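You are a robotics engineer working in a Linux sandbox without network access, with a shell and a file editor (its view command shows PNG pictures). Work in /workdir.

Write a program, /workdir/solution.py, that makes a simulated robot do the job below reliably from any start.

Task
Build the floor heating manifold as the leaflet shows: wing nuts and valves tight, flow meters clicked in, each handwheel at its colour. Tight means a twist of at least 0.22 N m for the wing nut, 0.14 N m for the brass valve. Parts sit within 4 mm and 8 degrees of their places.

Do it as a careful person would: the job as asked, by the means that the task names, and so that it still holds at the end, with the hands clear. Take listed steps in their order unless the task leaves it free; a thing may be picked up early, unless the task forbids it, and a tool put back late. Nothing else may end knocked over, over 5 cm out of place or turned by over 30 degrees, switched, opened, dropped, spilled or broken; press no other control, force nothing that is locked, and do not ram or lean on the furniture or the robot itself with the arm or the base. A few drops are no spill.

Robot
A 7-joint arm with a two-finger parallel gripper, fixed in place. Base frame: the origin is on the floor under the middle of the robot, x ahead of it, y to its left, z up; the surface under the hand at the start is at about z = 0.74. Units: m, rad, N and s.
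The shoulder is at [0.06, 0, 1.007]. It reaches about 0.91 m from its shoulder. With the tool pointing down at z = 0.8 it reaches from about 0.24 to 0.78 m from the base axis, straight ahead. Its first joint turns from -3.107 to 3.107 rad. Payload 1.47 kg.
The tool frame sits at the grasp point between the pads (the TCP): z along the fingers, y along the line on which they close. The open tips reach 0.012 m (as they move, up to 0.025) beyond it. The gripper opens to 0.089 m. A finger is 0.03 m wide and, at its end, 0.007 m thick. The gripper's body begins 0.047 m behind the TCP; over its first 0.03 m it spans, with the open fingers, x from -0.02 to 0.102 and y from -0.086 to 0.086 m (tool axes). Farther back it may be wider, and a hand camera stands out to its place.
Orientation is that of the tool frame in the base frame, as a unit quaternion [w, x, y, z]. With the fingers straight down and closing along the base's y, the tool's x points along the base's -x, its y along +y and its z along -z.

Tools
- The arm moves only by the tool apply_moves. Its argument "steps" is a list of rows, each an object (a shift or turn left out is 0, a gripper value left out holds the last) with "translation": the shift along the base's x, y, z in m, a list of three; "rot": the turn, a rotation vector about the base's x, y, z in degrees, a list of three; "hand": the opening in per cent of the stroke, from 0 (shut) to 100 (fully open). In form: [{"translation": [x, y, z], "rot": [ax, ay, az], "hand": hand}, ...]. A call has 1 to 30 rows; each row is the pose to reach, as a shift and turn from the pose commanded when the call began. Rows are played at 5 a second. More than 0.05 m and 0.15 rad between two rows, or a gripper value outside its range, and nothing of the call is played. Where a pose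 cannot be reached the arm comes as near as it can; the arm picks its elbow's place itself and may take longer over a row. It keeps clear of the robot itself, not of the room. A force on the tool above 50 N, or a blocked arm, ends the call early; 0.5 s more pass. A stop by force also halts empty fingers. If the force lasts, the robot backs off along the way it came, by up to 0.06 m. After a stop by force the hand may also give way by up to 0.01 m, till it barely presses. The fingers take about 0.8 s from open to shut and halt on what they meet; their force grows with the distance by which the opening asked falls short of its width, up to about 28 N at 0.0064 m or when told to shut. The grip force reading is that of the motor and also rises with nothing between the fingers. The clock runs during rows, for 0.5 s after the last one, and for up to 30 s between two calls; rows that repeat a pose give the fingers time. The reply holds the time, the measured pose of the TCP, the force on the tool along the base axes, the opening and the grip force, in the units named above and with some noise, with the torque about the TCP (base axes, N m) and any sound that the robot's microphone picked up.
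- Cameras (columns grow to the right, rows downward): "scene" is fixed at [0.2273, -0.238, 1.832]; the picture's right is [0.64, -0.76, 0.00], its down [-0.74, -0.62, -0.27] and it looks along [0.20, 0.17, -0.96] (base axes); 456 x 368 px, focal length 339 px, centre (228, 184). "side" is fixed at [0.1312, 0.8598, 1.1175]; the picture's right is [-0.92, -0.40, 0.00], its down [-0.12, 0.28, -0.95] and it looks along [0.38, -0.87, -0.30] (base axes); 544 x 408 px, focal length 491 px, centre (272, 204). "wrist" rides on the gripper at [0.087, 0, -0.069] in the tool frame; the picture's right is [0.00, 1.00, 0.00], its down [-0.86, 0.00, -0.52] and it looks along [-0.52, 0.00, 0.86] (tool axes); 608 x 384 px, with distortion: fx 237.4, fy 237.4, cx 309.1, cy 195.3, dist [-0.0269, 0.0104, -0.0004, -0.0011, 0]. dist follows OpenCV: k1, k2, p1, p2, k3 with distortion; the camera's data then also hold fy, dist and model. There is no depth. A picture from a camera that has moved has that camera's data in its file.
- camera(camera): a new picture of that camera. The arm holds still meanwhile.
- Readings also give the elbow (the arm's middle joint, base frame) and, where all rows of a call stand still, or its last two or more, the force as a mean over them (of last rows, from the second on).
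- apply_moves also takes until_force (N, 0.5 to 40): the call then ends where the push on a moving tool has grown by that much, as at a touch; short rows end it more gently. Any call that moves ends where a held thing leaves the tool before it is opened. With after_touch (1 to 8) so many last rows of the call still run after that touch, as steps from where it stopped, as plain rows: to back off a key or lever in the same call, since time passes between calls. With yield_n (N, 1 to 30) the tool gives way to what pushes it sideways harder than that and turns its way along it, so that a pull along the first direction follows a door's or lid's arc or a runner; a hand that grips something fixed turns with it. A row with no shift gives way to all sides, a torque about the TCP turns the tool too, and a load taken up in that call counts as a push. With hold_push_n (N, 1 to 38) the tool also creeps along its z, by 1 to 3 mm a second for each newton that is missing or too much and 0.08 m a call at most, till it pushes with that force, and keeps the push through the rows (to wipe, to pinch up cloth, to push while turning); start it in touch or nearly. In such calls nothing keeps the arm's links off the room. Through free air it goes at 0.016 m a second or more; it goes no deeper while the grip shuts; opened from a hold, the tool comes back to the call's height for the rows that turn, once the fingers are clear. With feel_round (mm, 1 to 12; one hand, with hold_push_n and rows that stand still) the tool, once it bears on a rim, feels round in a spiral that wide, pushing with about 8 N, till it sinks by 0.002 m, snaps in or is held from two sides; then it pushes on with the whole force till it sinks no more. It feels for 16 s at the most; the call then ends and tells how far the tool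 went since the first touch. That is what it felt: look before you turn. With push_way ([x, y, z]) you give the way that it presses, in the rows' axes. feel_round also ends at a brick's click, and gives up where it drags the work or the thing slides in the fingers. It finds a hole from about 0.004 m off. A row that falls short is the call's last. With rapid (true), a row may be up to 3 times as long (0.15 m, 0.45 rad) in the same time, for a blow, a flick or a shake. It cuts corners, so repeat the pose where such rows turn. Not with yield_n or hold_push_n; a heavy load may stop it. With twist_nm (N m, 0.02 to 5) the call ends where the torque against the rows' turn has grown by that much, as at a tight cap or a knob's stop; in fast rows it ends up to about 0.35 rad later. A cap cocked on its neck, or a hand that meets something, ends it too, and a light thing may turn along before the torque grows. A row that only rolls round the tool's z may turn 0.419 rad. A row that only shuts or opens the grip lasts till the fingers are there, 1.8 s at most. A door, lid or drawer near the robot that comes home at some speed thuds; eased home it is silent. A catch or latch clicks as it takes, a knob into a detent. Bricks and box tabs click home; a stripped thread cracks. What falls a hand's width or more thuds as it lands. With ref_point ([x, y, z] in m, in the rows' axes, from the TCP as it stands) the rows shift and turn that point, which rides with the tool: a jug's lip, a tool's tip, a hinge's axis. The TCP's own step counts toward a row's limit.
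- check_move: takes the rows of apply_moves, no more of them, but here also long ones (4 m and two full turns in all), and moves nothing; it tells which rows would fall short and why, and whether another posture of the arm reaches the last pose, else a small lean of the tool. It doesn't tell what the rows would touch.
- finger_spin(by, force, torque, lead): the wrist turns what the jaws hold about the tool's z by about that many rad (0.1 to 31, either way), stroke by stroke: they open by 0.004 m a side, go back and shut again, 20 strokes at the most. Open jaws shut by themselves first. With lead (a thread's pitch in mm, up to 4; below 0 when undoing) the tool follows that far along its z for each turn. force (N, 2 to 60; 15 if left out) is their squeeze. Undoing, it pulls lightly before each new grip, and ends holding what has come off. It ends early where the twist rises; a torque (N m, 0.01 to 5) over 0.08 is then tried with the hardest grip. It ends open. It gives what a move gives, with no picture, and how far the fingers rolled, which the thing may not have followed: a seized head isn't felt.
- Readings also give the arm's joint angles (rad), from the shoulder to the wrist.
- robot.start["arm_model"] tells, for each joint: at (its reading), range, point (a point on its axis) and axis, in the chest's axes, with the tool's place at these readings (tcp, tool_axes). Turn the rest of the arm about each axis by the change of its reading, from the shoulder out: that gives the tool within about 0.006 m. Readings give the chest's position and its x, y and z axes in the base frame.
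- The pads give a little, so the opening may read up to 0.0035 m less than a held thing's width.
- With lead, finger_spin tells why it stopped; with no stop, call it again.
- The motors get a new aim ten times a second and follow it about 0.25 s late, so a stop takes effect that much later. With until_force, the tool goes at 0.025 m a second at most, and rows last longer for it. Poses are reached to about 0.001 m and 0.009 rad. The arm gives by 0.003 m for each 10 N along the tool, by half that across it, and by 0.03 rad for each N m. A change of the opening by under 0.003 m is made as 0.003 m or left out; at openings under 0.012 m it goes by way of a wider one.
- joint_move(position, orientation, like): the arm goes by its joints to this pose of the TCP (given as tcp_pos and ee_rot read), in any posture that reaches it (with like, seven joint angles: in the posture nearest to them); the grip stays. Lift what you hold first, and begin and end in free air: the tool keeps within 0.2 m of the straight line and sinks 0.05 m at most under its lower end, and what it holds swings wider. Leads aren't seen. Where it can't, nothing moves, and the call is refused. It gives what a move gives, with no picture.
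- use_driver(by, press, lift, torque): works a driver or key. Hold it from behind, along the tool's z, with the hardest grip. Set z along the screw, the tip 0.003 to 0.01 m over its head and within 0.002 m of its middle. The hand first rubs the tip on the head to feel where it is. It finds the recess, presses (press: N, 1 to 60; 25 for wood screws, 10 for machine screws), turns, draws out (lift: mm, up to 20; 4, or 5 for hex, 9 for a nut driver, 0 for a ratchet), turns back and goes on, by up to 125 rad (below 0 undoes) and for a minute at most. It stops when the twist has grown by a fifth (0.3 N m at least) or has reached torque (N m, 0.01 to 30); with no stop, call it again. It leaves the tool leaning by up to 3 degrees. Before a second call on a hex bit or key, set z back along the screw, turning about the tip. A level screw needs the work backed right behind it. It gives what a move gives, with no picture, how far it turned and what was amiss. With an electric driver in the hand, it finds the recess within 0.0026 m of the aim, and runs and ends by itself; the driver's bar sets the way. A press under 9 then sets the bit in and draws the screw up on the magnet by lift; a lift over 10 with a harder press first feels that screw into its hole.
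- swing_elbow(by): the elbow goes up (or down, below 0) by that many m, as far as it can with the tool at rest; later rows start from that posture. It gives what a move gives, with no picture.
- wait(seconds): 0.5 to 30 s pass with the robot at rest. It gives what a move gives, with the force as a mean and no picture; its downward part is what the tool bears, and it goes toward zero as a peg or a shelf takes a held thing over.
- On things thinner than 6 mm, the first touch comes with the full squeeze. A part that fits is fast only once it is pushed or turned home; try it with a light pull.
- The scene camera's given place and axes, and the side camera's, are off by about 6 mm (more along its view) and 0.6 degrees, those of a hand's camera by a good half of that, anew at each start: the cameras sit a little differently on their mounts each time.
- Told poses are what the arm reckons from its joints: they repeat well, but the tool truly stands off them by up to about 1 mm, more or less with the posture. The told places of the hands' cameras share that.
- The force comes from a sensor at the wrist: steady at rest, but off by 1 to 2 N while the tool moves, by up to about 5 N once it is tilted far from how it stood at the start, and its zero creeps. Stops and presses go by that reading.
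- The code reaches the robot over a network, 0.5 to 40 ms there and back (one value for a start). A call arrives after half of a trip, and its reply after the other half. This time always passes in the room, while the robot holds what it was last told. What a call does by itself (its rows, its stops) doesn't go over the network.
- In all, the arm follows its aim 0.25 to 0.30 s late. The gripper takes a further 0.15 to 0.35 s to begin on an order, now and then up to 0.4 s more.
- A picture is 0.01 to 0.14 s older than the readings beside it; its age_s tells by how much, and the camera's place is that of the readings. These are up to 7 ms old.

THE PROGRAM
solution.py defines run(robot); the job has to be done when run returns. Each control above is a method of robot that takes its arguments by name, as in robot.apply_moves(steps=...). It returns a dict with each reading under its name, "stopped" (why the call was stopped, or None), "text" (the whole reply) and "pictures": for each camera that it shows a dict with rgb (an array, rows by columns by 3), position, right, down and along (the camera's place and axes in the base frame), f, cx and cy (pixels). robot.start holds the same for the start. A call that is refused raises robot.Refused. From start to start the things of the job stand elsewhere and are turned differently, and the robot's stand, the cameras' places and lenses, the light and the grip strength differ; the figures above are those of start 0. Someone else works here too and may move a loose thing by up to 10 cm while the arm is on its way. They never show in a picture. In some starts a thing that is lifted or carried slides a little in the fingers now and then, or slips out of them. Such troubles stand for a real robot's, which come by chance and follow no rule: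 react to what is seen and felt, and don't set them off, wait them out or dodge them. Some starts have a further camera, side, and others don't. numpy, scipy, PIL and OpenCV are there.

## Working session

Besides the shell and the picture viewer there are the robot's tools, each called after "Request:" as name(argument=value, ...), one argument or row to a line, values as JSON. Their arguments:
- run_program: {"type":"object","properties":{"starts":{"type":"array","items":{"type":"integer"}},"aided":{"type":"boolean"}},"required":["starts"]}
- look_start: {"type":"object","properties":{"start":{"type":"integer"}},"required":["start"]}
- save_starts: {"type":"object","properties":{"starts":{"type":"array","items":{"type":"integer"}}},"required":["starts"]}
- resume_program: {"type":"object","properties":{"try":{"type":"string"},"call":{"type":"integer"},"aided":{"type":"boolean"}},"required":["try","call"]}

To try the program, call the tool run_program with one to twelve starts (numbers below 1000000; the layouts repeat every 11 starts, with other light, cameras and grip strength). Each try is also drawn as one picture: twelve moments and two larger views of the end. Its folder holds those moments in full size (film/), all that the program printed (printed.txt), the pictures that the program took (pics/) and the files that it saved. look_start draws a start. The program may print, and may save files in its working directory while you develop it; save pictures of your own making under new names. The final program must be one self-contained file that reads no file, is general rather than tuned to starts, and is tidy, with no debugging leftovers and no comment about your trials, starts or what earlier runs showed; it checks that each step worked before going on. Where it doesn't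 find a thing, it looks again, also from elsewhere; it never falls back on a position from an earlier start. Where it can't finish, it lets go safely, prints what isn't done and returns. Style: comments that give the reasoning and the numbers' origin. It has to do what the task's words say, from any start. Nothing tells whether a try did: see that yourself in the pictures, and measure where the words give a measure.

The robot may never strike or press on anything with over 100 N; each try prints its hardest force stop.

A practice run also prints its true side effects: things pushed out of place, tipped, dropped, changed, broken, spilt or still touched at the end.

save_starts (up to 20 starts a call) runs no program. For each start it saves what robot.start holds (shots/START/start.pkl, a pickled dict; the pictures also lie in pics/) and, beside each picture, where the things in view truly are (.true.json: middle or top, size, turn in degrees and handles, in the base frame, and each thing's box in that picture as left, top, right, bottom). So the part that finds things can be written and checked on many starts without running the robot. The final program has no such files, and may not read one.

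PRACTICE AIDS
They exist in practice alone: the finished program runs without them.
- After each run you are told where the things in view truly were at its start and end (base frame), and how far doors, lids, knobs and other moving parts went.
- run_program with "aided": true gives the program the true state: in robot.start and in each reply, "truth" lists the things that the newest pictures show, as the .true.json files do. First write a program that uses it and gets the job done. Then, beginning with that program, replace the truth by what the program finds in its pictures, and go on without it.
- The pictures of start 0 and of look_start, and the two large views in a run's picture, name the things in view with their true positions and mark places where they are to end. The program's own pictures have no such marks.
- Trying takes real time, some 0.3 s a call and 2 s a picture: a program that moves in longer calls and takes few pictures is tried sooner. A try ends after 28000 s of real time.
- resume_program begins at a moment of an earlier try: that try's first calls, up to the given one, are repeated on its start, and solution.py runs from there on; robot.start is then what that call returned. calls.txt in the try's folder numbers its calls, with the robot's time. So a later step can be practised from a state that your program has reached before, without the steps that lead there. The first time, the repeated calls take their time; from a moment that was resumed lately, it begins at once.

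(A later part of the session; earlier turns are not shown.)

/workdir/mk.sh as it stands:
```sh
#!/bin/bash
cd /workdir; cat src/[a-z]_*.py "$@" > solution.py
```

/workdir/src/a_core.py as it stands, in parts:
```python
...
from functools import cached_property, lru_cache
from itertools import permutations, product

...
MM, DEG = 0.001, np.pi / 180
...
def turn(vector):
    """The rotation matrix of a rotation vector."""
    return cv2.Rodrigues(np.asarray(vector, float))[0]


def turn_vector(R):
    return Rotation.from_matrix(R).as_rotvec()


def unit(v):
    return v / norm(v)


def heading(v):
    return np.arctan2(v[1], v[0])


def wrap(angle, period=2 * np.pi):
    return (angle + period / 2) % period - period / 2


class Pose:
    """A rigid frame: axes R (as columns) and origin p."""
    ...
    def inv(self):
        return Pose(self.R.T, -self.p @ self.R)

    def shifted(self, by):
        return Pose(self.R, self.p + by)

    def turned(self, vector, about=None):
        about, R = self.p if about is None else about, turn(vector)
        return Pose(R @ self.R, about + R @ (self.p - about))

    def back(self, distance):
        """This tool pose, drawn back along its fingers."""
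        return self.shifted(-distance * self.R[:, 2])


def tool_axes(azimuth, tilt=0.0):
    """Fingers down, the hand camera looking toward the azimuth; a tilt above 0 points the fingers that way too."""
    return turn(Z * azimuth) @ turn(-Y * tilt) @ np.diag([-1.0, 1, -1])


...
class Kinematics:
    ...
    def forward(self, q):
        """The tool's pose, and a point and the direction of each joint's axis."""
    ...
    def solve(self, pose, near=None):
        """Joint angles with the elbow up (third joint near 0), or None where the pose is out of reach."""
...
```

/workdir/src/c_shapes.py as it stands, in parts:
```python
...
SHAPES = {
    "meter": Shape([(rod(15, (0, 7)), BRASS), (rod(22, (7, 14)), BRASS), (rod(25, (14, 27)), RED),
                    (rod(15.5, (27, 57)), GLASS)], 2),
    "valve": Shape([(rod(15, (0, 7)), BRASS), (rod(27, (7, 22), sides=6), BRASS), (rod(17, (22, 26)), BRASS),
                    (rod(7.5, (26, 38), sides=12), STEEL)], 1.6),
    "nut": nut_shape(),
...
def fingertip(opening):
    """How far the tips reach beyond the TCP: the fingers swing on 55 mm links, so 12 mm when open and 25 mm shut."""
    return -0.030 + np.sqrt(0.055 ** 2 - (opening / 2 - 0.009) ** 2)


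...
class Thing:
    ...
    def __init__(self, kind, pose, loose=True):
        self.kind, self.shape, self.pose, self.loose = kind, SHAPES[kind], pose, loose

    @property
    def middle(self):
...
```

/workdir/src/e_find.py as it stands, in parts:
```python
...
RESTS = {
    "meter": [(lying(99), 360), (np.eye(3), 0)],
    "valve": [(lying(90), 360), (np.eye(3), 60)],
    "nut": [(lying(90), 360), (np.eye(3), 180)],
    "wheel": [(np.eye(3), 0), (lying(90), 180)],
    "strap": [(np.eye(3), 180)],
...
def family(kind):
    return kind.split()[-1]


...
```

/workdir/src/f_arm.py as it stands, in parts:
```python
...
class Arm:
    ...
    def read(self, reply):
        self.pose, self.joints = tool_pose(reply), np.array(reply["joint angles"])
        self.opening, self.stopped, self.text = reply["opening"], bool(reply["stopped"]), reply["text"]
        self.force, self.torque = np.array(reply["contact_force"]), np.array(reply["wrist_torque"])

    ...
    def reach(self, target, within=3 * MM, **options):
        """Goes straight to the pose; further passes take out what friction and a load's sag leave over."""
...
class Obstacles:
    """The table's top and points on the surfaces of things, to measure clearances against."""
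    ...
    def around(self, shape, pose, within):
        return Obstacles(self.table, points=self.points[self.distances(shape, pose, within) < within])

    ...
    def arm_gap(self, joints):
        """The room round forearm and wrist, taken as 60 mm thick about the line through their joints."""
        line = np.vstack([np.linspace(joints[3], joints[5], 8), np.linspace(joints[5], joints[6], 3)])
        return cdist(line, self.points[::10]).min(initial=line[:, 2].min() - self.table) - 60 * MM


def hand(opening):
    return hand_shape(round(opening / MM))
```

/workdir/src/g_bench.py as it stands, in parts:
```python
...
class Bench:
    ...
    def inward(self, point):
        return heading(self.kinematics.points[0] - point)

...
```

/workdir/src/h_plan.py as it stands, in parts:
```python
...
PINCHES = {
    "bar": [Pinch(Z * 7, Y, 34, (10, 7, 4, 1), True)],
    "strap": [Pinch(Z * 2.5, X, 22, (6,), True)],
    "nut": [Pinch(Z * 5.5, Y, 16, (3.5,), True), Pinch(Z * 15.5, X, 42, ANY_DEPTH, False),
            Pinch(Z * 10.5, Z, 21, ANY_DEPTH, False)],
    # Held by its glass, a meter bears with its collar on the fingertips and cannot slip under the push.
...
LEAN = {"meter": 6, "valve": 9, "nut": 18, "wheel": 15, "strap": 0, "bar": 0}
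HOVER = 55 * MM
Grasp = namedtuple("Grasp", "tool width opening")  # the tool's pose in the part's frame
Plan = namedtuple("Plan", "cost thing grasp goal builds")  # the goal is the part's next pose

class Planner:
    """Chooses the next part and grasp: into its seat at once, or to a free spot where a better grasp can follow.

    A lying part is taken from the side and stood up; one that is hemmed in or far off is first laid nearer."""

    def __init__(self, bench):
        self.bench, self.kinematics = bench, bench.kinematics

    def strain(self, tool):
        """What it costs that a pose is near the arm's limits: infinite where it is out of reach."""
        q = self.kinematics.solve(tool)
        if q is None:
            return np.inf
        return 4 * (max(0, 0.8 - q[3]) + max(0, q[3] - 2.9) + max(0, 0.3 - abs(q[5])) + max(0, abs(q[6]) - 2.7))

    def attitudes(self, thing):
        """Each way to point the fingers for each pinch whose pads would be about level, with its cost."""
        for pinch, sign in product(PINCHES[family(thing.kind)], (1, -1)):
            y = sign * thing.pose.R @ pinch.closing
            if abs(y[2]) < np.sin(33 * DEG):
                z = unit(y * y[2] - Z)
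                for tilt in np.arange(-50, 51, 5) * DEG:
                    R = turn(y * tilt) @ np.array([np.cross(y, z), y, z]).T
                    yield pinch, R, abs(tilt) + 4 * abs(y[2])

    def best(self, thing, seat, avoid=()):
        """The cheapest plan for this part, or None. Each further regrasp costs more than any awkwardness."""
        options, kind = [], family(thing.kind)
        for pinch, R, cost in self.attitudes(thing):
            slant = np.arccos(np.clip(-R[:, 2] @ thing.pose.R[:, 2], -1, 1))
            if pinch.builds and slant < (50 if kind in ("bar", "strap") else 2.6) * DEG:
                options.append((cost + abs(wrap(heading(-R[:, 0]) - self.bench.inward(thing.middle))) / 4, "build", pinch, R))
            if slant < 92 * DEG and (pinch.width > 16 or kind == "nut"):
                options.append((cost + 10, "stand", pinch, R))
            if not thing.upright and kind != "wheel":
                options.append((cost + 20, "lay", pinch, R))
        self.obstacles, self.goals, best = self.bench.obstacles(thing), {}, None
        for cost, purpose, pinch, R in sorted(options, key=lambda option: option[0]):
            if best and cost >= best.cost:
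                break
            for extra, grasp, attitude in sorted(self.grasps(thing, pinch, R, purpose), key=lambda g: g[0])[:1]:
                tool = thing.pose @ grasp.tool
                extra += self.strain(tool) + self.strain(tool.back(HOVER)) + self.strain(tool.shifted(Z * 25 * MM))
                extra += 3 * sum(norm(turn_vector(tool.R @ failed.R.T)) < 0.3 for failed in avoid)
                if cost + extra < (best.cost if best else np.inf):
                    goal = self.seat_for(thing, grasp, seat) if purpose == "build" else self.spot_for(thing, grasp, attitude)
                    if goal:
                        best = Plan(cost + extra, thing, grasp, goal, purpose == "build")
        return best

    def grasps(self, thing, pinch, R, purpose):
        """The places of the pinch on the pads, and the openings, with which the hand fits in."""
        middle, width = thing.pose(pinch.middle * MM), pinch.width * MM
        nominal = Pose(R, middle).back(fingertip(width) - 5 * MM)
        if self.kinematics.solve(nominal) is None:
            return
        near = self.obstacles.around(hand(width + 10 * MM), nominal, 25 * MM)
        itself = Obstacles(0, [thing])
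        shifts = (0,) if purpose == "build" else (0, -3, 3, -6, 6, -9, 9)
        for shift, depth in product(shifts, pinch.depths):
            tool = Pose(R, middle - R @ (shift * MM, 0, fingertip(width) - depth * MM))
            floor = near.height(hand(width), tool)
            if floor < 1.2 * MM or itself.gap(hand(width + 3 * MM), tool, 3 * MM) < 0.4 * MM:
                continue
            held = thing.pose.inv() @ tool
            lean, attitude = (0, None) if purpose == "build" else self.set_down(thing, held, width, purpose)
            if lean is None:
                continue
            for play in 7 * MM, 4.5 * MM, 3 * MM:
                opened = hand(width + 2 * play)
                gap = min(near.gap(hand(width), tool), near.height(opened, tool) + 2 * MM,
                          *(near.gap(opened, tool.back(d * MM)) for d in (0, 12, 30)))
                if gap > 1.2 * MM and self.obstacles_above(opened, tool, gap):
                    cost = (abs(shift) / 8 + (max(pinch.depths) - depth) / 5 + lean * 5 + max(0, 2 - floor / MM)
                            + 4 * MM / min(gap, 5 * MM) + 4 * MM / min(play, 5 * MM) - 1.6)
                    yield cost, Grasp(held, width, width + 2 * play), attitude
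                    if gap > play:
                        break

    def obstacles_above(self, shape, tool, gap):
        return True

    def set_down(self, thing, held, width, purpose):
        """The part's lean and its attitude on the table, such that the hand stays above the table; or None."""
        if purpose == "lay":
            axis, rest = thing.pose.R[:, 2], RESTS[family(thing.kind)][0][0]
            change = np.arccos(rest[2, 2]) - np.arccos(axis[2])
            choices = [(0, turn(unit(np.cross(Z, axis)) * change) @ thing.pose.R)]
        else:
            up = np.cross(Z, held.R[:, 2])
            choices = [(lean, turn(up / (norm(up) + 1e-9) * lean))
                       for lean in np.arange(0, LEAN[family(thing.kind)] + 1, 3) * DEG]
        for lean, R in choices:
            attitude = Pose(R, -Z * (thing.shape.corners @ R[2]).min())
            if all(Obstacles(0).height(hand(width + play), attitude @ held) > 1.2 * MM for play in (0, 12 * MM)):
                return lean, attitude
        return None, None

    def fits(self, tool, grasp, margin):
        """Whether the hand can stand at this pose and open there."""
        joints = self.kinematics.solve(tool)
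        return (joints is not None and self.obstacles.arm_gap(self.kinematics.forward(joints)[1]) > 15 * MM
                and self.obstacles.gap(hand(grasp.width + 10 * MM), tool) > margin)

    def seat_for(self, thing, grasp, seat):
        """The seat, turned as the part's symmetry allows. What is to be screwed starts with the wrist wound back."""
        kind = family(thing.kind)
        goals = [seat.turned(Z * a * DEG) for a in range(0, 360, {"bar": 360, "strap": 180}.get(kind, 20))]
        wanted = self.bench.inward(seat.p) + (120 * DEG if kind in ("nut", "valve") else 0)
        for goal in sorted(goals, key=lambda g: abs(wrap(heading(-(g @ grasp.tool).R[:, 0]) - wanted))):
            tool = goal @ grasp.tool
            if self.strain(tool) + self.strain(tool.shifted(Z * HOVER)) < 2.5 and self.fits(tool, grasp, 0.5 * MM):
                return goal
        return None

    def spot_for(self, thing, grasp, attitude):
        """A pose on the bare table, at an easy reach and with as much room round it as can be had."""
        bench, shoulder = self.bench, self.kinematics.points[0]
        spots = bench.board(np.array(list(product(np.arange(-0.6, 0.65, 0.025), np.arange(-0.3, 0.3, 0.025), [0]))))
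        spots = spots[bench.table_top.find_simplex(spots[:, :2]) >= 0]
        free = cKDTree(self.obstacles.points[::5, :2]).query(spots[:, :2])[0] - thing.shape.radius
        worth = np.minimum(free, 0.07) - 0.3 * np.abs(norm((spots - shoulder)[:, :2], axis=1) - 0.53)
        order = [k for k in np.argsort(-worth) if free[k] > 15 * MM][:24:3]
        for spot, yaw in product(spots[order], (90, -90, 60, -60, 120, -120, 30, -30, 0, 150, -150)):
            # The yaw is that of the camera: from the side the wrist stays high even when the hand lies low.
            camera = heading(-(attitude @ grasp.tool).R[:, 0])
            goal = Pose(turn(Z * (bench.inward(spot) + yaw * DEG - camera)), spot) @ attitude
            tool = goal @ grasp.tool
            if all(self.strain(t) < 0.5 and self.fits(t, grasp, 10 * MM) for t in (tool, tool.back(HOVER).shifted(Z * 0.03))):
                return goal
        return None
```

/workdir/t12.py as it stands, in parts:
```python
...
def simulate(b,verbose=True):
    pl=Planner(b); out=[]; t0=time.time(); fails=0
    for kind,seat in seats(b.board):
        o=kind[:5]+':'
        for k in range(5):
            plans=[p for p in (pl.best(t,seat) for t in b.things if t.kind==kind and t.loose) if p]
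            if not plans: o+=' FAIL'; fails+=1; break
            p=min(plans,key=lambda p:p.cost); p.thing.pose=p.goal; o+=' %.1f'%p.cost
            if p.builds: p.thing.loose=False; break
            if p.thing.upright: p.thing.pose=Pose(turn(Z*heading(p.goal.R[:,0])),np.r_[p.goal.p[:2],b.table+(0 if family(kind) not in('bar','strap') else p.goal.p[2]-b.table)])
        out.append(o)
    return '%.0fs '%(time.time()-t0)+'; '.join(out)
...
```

View /workdir/v/a.png

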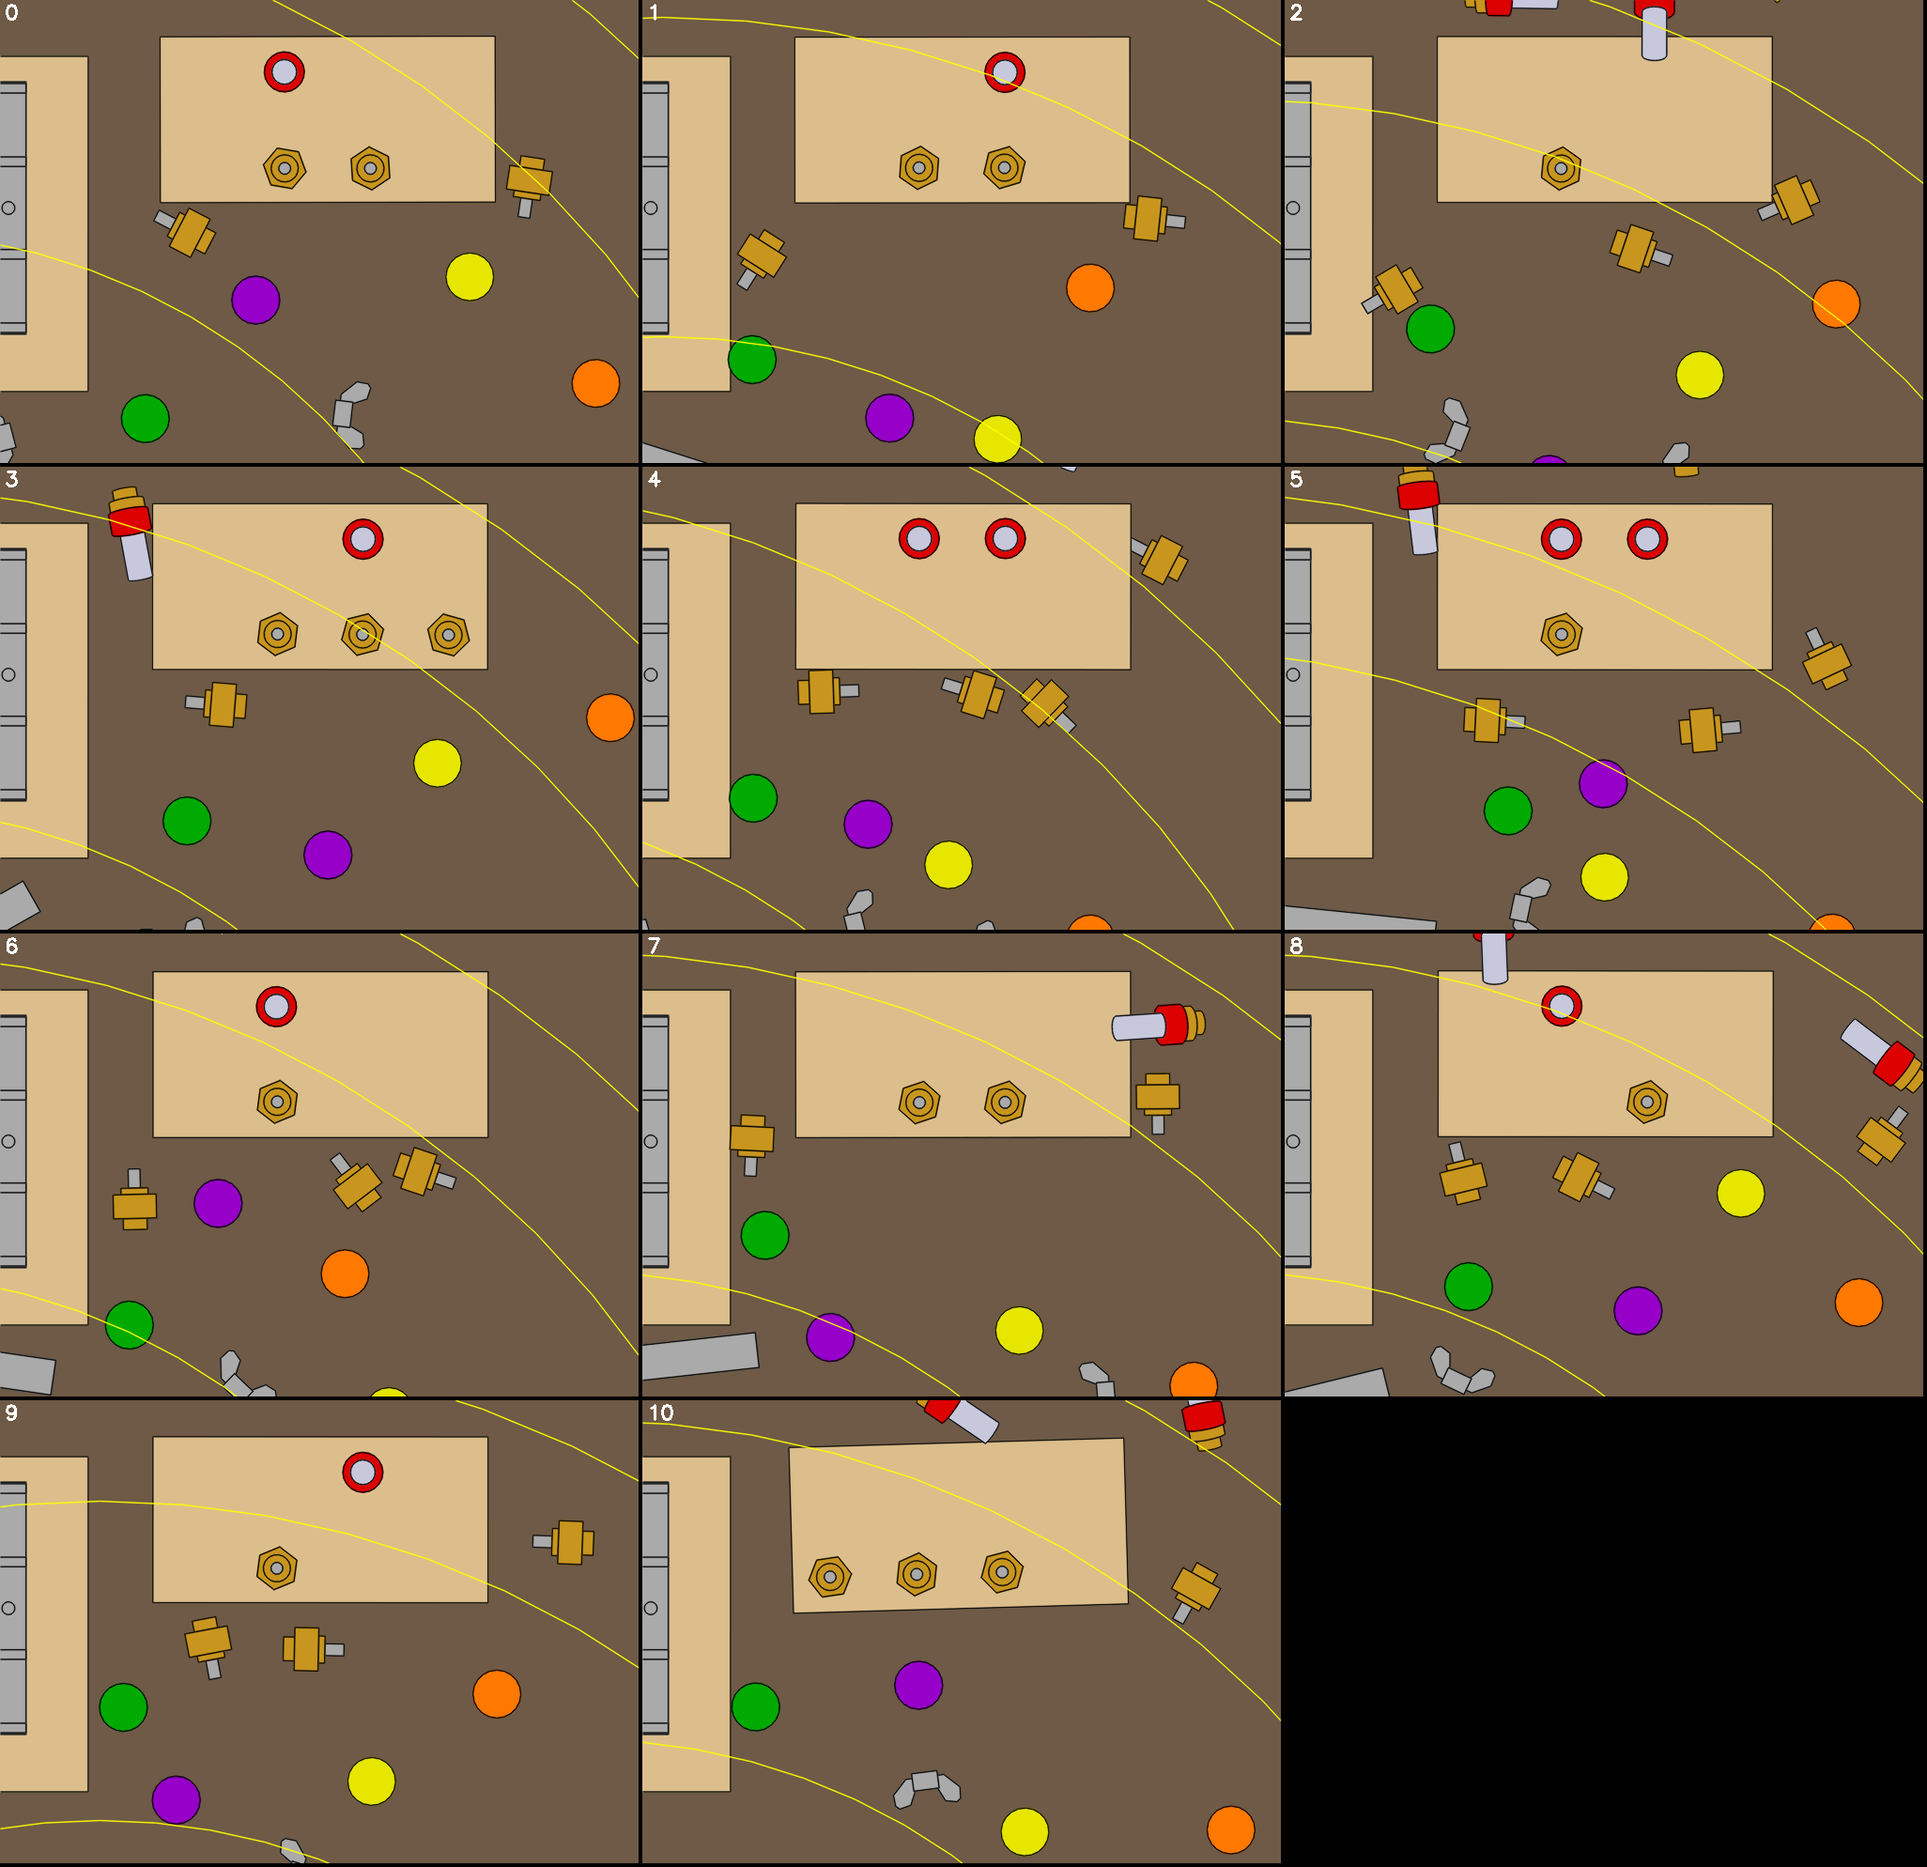

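```bash
cd /workdir && python3 - <<'E'
p='/workdir/src/h_plan.py'; s=open(p).read()
i=s.index('class Planner:')
s=s[:i]+'''class Planner:
    """Chooses the next part and grasp: into its seat at once, or to a free spot where a better grasp can follow.

    A lying part is taken from the side and stood up; one that is hemmed in or far off is first laid nearer."""

    def __init__(self, bench):
        self.bench, self.kinematics = bench, bench.kinematics

    def strain(self, tool):
        """What it costs that a pose is near the arm's limits: infinite where it is out of reach."""
        q = self.kinematics.solve(tool)
        if q is None:
            return np.inf
        return 4 * (max(0, 0.8 - q[3]) + max(0, q[3] - 2.9) + max(0, 0.3 - abs(q[5])) + max(0, abs(q[6]) - 2.7))

    def options(self, thing):
        """Each way to point the fingers at each pinch whose pads would be about level: its cost and what it is good for.

        Each further regrasp costs 10, more than any awkwardness."""
        kind = family(thing.kind)
        for pinch, sign in product(PINCHES[kind], (1, -1)):
            y = sign * thing.pose.R @ pinch.closing
            z = unit(y * y[2] - Z + 1e-9 * X)
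            for tilt in np.arange(-50, 51, 5) * DEG if abs(y[2]) < np.sin(33 * DEG) else ():
                R = turn(y * tilt) @ np.array([np.cross(y, z), y, z]).T
                slant = np.arccos(np.clip(-R[:, 2] @ thing.pose.R[:, 2], -1, 1))
                cost = abs(tilt) + 4 * abs(y[2]) + abs(wrap(heading(-R[:, 0]) - self.bench.inward(thing.middle))) / 8
                cost += 2 * sum(norm(turn_vector(R @ failed.T)) < 0.3 for failed in thing.failures)
                if pinch.builds and slant < (50 if kind in ("bar", "strap") else 2.6) * DEG:
                    yield cost, thing, "build", pinch, R
                if len(pinch.depths) > 1 or thing.upright:
                    if slant < 92 * DEG:
                        yield cost + 10, thing, "stand", pinch, R
                    if not thing.upright and len(RESTS[kind]) > 1:
                        yield cost + 20, thing, "lay", pinch, R

    def best(self, things, seat):
        """The cheapest plan for one of these parts, or None."""
        surroundings, best = {thing: self.bench.obstacles(thing) for thing in things}, None
        for cost, thing, purpose, pinch, R in sorted(chain(*map(self.options, things)), key=lambda option: option[0]):
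            if best and cost > best.cost - 0.3:
                break
            self.obstacles = surroundings[thing]
            grasps = list(islice(self.grasps(thing, pinch, R, purpose), 4))
            if grasps:
                extra, grasp, attitude = min(grasps, key=lambda g: g[0])
                tool = thing.pose @ grasp.tool
                cost += extra + self.strain(tool) + self.strain(tool.back(HOVER)) + self.strain(tool.shifted(Z * 25 * MM))
                if cost < (best.cost if best else np.inf) and self.fits(tool, grasp.width, 0):
                    goal = self.seat_for(thing, grasp, seat) if purpose == "build" else self.spot_for(thing, grasp, attitude)
                    best = Plan(cost, thing, grasp, goal, purpose == "build") if goal else best
        return best

    def grasps(self, thing, pinch, R, purpose):
        """The places of the pinch on the pads, and the openings, with which the hand fits in; the surest first."""
        middle, width, near = thing.pose(pinch.middle * MM), pinch.width * MM, None
        places = [(abs(shift) / 8 + (max(pinch.depths) - depth) / 5, shift, depth)
                  for shift, depth in product((0,) if purpose == "build" else (0, -3, 3, -6, 6, -9, 9), pinch.depths)]
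        for cost, shift, depth in sorted(places):
            tool = Pose(R, middle - R @ (shift * MM, 0, fingertip(width) - depth * MM))
            floor, held = self.obstacles.height(hand(width), tool), thing.pose.inv() @ tool
            if floor < 1.2 * MM:
                continue
            lean, attitude = (0, None) if purpose == "build" else self.set_down(thing, held, width, purpose)
            if lean is None:
                continue
            if near is None:
                if self.kinematics.solve(tool) is None:
                    return
                near, itself = self.obstacles.around(hand(width + 10 * MM), tool, 20 * MM), Obstacles(0, [thing])
            for play in 7 * MM, 4.5 * MM, 3 * MM:
                opened = hand(width + 2 * play)
                gap = min(near.gap(opened, tool, 5 * MM), near.height(opened, tool) + 2 * MM)
                if gap > (2.5 * MM if play > 3 * MM else 1.2 * MM):
                    gap = min(gap, near.gap(hand(width), tool, 5 * MM), self.obstacles.gap(opened, tool.back(25 * MM), 5 * MM))
                    if gap > 1.2 * MM and itself.gap(hand(width + 3 * MM), tool, MM) > 0.4 * MM:
                        cost += 5 * lean + max(0, 2 - floor / MM) + 4 * MM / gap + 4 * MM / min(play, 5 * MM) - 1.6
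                        yield cost, Grasp(held, width, width + 2 * play), attitude
                    break

    def set_down(self, thing, held, width, purpose):
        """The part's lean and its attitude on the table, such that the hand stays above the table; or None."""
        if purpose == "lay":
            axis, rest = thing.pose.R[:, 2], next(R for R, _ in RESTS[family(thing.kind)] if R[2, 2] < 0.9)
            choices = [(0, turn(unit(np.cross(Z, axis)) * (np.arccos(rest[2, 2]) - np.arccos(axis[2]))) @ thing.pose.R)]
        else:
            pivot = unit(np.cross(Z, held.R[:, 2]) + 1e-9 * X)
            choices = ((lean, turn(pivot * lean)) for lean in np.arange(0, LEAN[family(thing.kind)] + 1, 3) * DEG)
        for lean, R in choices:
            attitude = Pose(R, -Z * (thing.shape.corners @ R[2]).min())
            if all(Obstacles(0).height(hand(width + play), attitude @ held) > 1.2 * MM for play in (0, 12 * MM)):
                return lean, attitude
        return None, None

    def fits(self, tool, opening, margin):
        """Whether arm and hand can stand at this pose."""
        joints = self.kinematics.solve(tool)
        return (joints is not None and self.obstacles.arm_gap(self.kinematics.forward(joints)[1]) > 15 * MM
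                and self.obstacles.gap(hand(opening), tool) > margin)

    def seat_for(self, thing, grasp, seat):
        """The seat, turned as the part's symmetry allows. What is to be screwed starts with the wrist wound back."""
        kind = family(thing.kind)
        goals = [seat.turned(Z * a * DEG) for a in range(0, 360, {"bar": 360, "strap": 180}.get(kind, 20))]
        wanted = self.bench.inward(seat.p) + (120 * DEG if kind in ("nut", "valve") else 0)
        for goal in sorted(goals, key=lambda g: abs(wrap(heading(-(g @ grasp.tool).R[:, 0]) - wanted))):
            tool = goal @ grasp.tool
            if self.strain(tool) + self.strain(tool.shifted(Z * HOVER)) < 2.5 and self.fits(tool, grasp.width + 8 * MM, 0.5 * MM):
                return goal
        return None

    def spot_for(self, thing, grasp, attitude):
        """A pose on the bare table, at an easy reach and with as much room round it as can be had."""
        bench, shoulder = self.bench, self.kinematics.points[0]
        spots = bench.board(np.array(list(product(np.arange(-0.6, 0.65, 0.025), np.arange(-0.3, 0.3, 0.025), [0]))))
        spots = spots[bench.table_top.find_simplex(spots[:, :2]) >= 0]
        free = cKDTree(self.obstacles.points[::5, :2]).query(spots[:, :2])[0] - thing.shape.radius
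        worth = np.minimum(free, 0.08) - 0.3 * np.abs(norm((spots - shoulder)[:, :2], axis=1) - 0.53)
        order = [k for k in np.argsort(-worth) if free[k] > 15 * MM][:24:3]
        # The yaw is that of the camera, for a lying part in the grasp that is to stand it up.
        # With the camera looking across the arm, the wrist stays high even where the hand lies low.
        lies = attitude.R[2, 2] < 0.5
        camera = attitude.R[:, 2] if lies else (attitude @ grasp.tool).R[:, 0]
        for spot, yaw in product(spots[order], np.array([90, -90, 60, -60, 120, -120, 30, -30, 0]) * DEG):
            goal = Pose(turn(Z * (bench.inward(spot) + yaw - heading(-camera))), spot) @ attitude
            tools = [goal @ grasp.tool, (goal @ grasp.tool).back(HOVER).shifted(Z * 0.03)]
            tools += [Pose(tool_axes(bench.inward(spot) + yaw, 20 * DEG), spot + Z * 25 * MM)] * int(lies)
            if all(self.strain(tool) < 0.5 and self.fits(tool, grasp.opening, 10 * MM) for tool in tools):
                return goal
        return None

    def shove(self, things):
        """Where no grasp fits: a sweep of the shut fingers that brings a part out. The part, the start and the shift.

        The tips sweep just over the table, or over the board or the rack where the part lies against one of them."""
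        options = []
        for thing, angle in product(things, np.arange(0, 360, 15) * DEG):
            obstacles, way = self.bench.obstacles(thing), turn(Z * angle) @ X
            rooms = [obstacles.gap(thing.shape, thing.pose.shifted(way * d * MM), 25 * MM) for d in (0, 10, 25, 40)]
            if min(rooms) > min(rooms[0], 0) - 1.5 * MM and self.bench.table_top.find_simplex((thing.middle + way * 0.04)[:2]) >= 0:
                options.append((rooms[-1] + rooms[1] + 5 * MM * np.cos(angle - self.bench.inward(thing.middle)), thing, way))
        for _, thing, way in sorted(options, key=lambda option: -option[0]):
            self.obstacles, itself = self.bench.obstacles(thing), Obstacles(0, [thing])
            outward = turn(Z * self.bench.inward(thing.middle)) @ Y
            for height, tilt, side in product((2, 13.5, 17.5), (0, 12, 24, 36), (90, -90)):
                R = turn(outward * tilt * DEG) @ tool_axes(heading(way) + side * DEG)
                through = Pose(R, thing.middle).back(fingertip(0))
                through = through.shifted(Z * (height * MM - self.obstacles.height(hand(0), through)))
                run_up = next(d for d in np.arange(10, 200, 2) * MM if itself.gap(hand(0), through.shifted(-way * d)) > 3 * MM)
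                start = through.shifted(-way * run_up)
                tools = [start.back(HOVER), start.back(15 * MM)] + [start.shifted(way * d * MM) for d in (0, 15, 30, 45)]
                if itself.gap(hand(0), through) < -2.5 * MM and all(self.fits(tool, 0, MM) for tool in tools):
                    return thing, start, way * 45 * MM
        return None
'''
open(p,'w').write(s)
p='/workdir/src/a_core.py'; s=open(p).read()
s=s.replace('import permutations, product','import chain, islice, permutations, product'); open(p,'w').write(s)
p='/workdir/src/c_shapes.py'; s=open(p).read()
s=s.replace('''kind, SHAPES[kind], pose, loose
''','''kind, SHAPES[kind], pose, loose
        self.failures = []  # the hand's attitudes in grasps of it that went wrong
'''); open(p,'w').write(s)
p='/workdir/t12.py'; s=open(p).read()
s=s.replace('''            plans=[p for p in (pl.best(t,seat) for t in b.things if t.kind==kind and t.loose) if p]
            if not plans: o+=' FAIL'; fails+=1; break
            p=min(plans,key=lambda p:p.cost); p.thing.pose''','''            ts=[t for t in b.things if t.kind==kind and t.loose]; p=pl.best(ts,seat)
            if not p:
                sh=pl.shove(ts)
                if not sh: o+=' FAIL'; fails+=1; break
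                o+=' shove(%d,h%.0f)'%(heading(b.board.R.T@sh[2])/DEG,1000*(sh[1](hand(0).corners)[:,2].min()-b.table)); sh[0].pose=sh[0].pose.shifted(sh[2]*0.9); continue
            p.thing.pose''')
open(p,'w').write(s)
E
./mk.sh; export OMP_NUM_THREADS=1 OPENBLAS_NUM_THREADS=1; timeout 560 python3 t12.py
```

```text
0 7s red b: 0.1; blue : 0.1; strap: 0.0; strap: 0.5; nut: 12.5 0.1; nut: 21.2 12.6 0.1; meter: 0.0; meter: 11.9 0.0; meter: 12.8 0.0; meter: 21.7 11.8 0.0; valve: 0.5; valve: 0.5; valve: 20.1 12.2 0.0; valve: 22.2 12.2 0.0; yello: 0.0; green: 0.0; orang: 0.0; purpl: 0.0
1 15s red b: 0.5; blue : 0.2; strap: 0.2; strap: 0.2; nut: 12.5 0.1; nut: 13.1 0.1; meter: 0.0; meter: 11.8 0.0; meter: 20.0 11.8 0.0; meter: 22.1 11.8 0.0; valve: 0.5; valve: 0.5; valve: 12.9 0.0; valve: shove(-44,h13) 13.3 0.0; yello: 0.0; green: 11.1 0.0; orang: 0.0; purpl: 0.0
2 16s red b: 0.4; blue : 0.1; strap: 0.1; strap: 0.2; nut: 12.5 0.1; nut: 15.2 0.1; meter: 11.0 0.0; meter: 11.8 0.0; meter: 21.8 11.7 0.0; meter: 22.1 11.8 0.0; valve: 0.5; valve: 13.5 0.0; valve: 21.9 12.2 0.0; valve: shove(45,h13) 21.4 12.2 0.0; yello: 0.0; green: 0.3; orang: 0.0; purpl: 0.0
3 15s red b: 0.1; blue : 0.1; strap: 0.1; strap: 0.2; nut: 12.5 0.1; nut: 12.6 0.1; meter: 0.0; meter: 22.1 11.8 0.0; meter: shove(-119,h13) 22.4 11.8 0.0; meter: shove(-104,h17) 23.6 11.7 0.0; valve: 0.5; valve: 0.5; valve: 0.5; valve: 20.3 12.2 0.0; yello: 0.0; green: 0.0; orang: 0.0; purpl: 0.0
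5 13s red b: 0.6; blue : 0.1; strap: 0.2; strap: 11.5 0.2; nut: 12.4 0.2; nut: 12.6 0.2; meter: 2.2; meter: 10.9 0.0; meter: 21.4 11.8 0.0; meter: shove(120,h17) 12.1 0.0; valve: 0.5; valve: 12.1 0.1; valve: 12.6 0.1; valve: 20.9 12.2 0.1; yello: 0.0; green: 0.0; orang: 0.0; purpl: 0.0
4 25s red b: 0.1; blue : 0.1; strap: 0.1; strap: 0.2; nut: 12.4 0.1; nut: 12.5 0.1; meter: 0.0; meter: 0.0; meter: 11.9 0.0; meter: 12.7 0.0; valve: 21.1 12.1 0.0; valve: 23.9 12.2 0.0; valve: shove(-74,h17) 12.2 0.0; valve: shove(-104,h17) 12.2 0.0; yello: 0.0; green: 11.1 0.0; orang: 0.0; purpl: 0.0
7 7s red b: 0.1; blue : 0.1; strap: 13.4 0.2; strap: FAIL; nut: 12.6 0.1; nut: 12.7 0.1; meter: 11.2 0.0; meter: 12.1 0.0; meter: 12.1 0.0; meter: 20.1 11.8 0.0; valve: 0.5; valve: 0.5; valve: 20.5 12.5 0.0; valve: 21.6 12.5 0.0; yello: 0.0; green: 0.2; orang: 0.0; purpl: 0.0
8 4s red b: 0.2; blue : 0.0; strap: 0.2; strap: 0.2; nut: 12.4 0.1; nut: 16.6 0.1; meter: 0.0; meter: 11.7 0.0; meter: 12.0 0.0; meter: 12.2 0.0; valve: 0.5; valve: 12.5 0.0; valve: 14.1 0.0; valve: 14.9 0.0; yello: 0.0; green: 0.0; orang: 0.0; purpl: 0.0
9 5s red b: 0.6; blue : 0.1; strap: 0.1; strap: 0.2; nut: 12.6 0.2; nut: 12.8 0.2; meter: 0.0; meter: 12.0 0.0; meter: 14.6 0.0; meter: 20.2 13.0 0.0; valve: 0.5; valve: 12.2 0.1; valve: 12.6 0.1; valve: 13.0 0.1; yello: 0.0; green: 0.2; orang: 0.0; purpl: 0.0
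6 24s red b: 0.1; blue : 0.1; strap: 0.3; strap: shove(179,h2) shove(179,h2) shove(0,h2) shove(179,h2) shove(0,h2); nut: 12.4 0.1; nut: 12.5 0.1; meter: 0.0; meter: 11.9 0.0; meter: 11.9 0.0; meter: 21.3 11.8 0.0; valve: 0.5; valve: 13.3 0.0; valve: shove(-150,h17) 12.6 0.0; valve: 21.2 12.7 0.0; yello: 0.0; green: 0.1; orang: 0.0; purpl: 0.0
10 16s red b: 0.3; blue : 0.1; strap: 0.1; strap: 0.2; nut: 12.7 0.1; nut: 12.7 0.1; meter: 11.8 0.0; meter: 20.2 11.8 0.0; meter: 20.4 11.8 0.0; meter: 22.3 11.8 0.0; valve: 0.5; valve: 0.5; valve: 0.5; valve: 13.5 0.0; yello: 0.0; green: 11.1 0.0; orang: 0.0; purpl: 0.0
```

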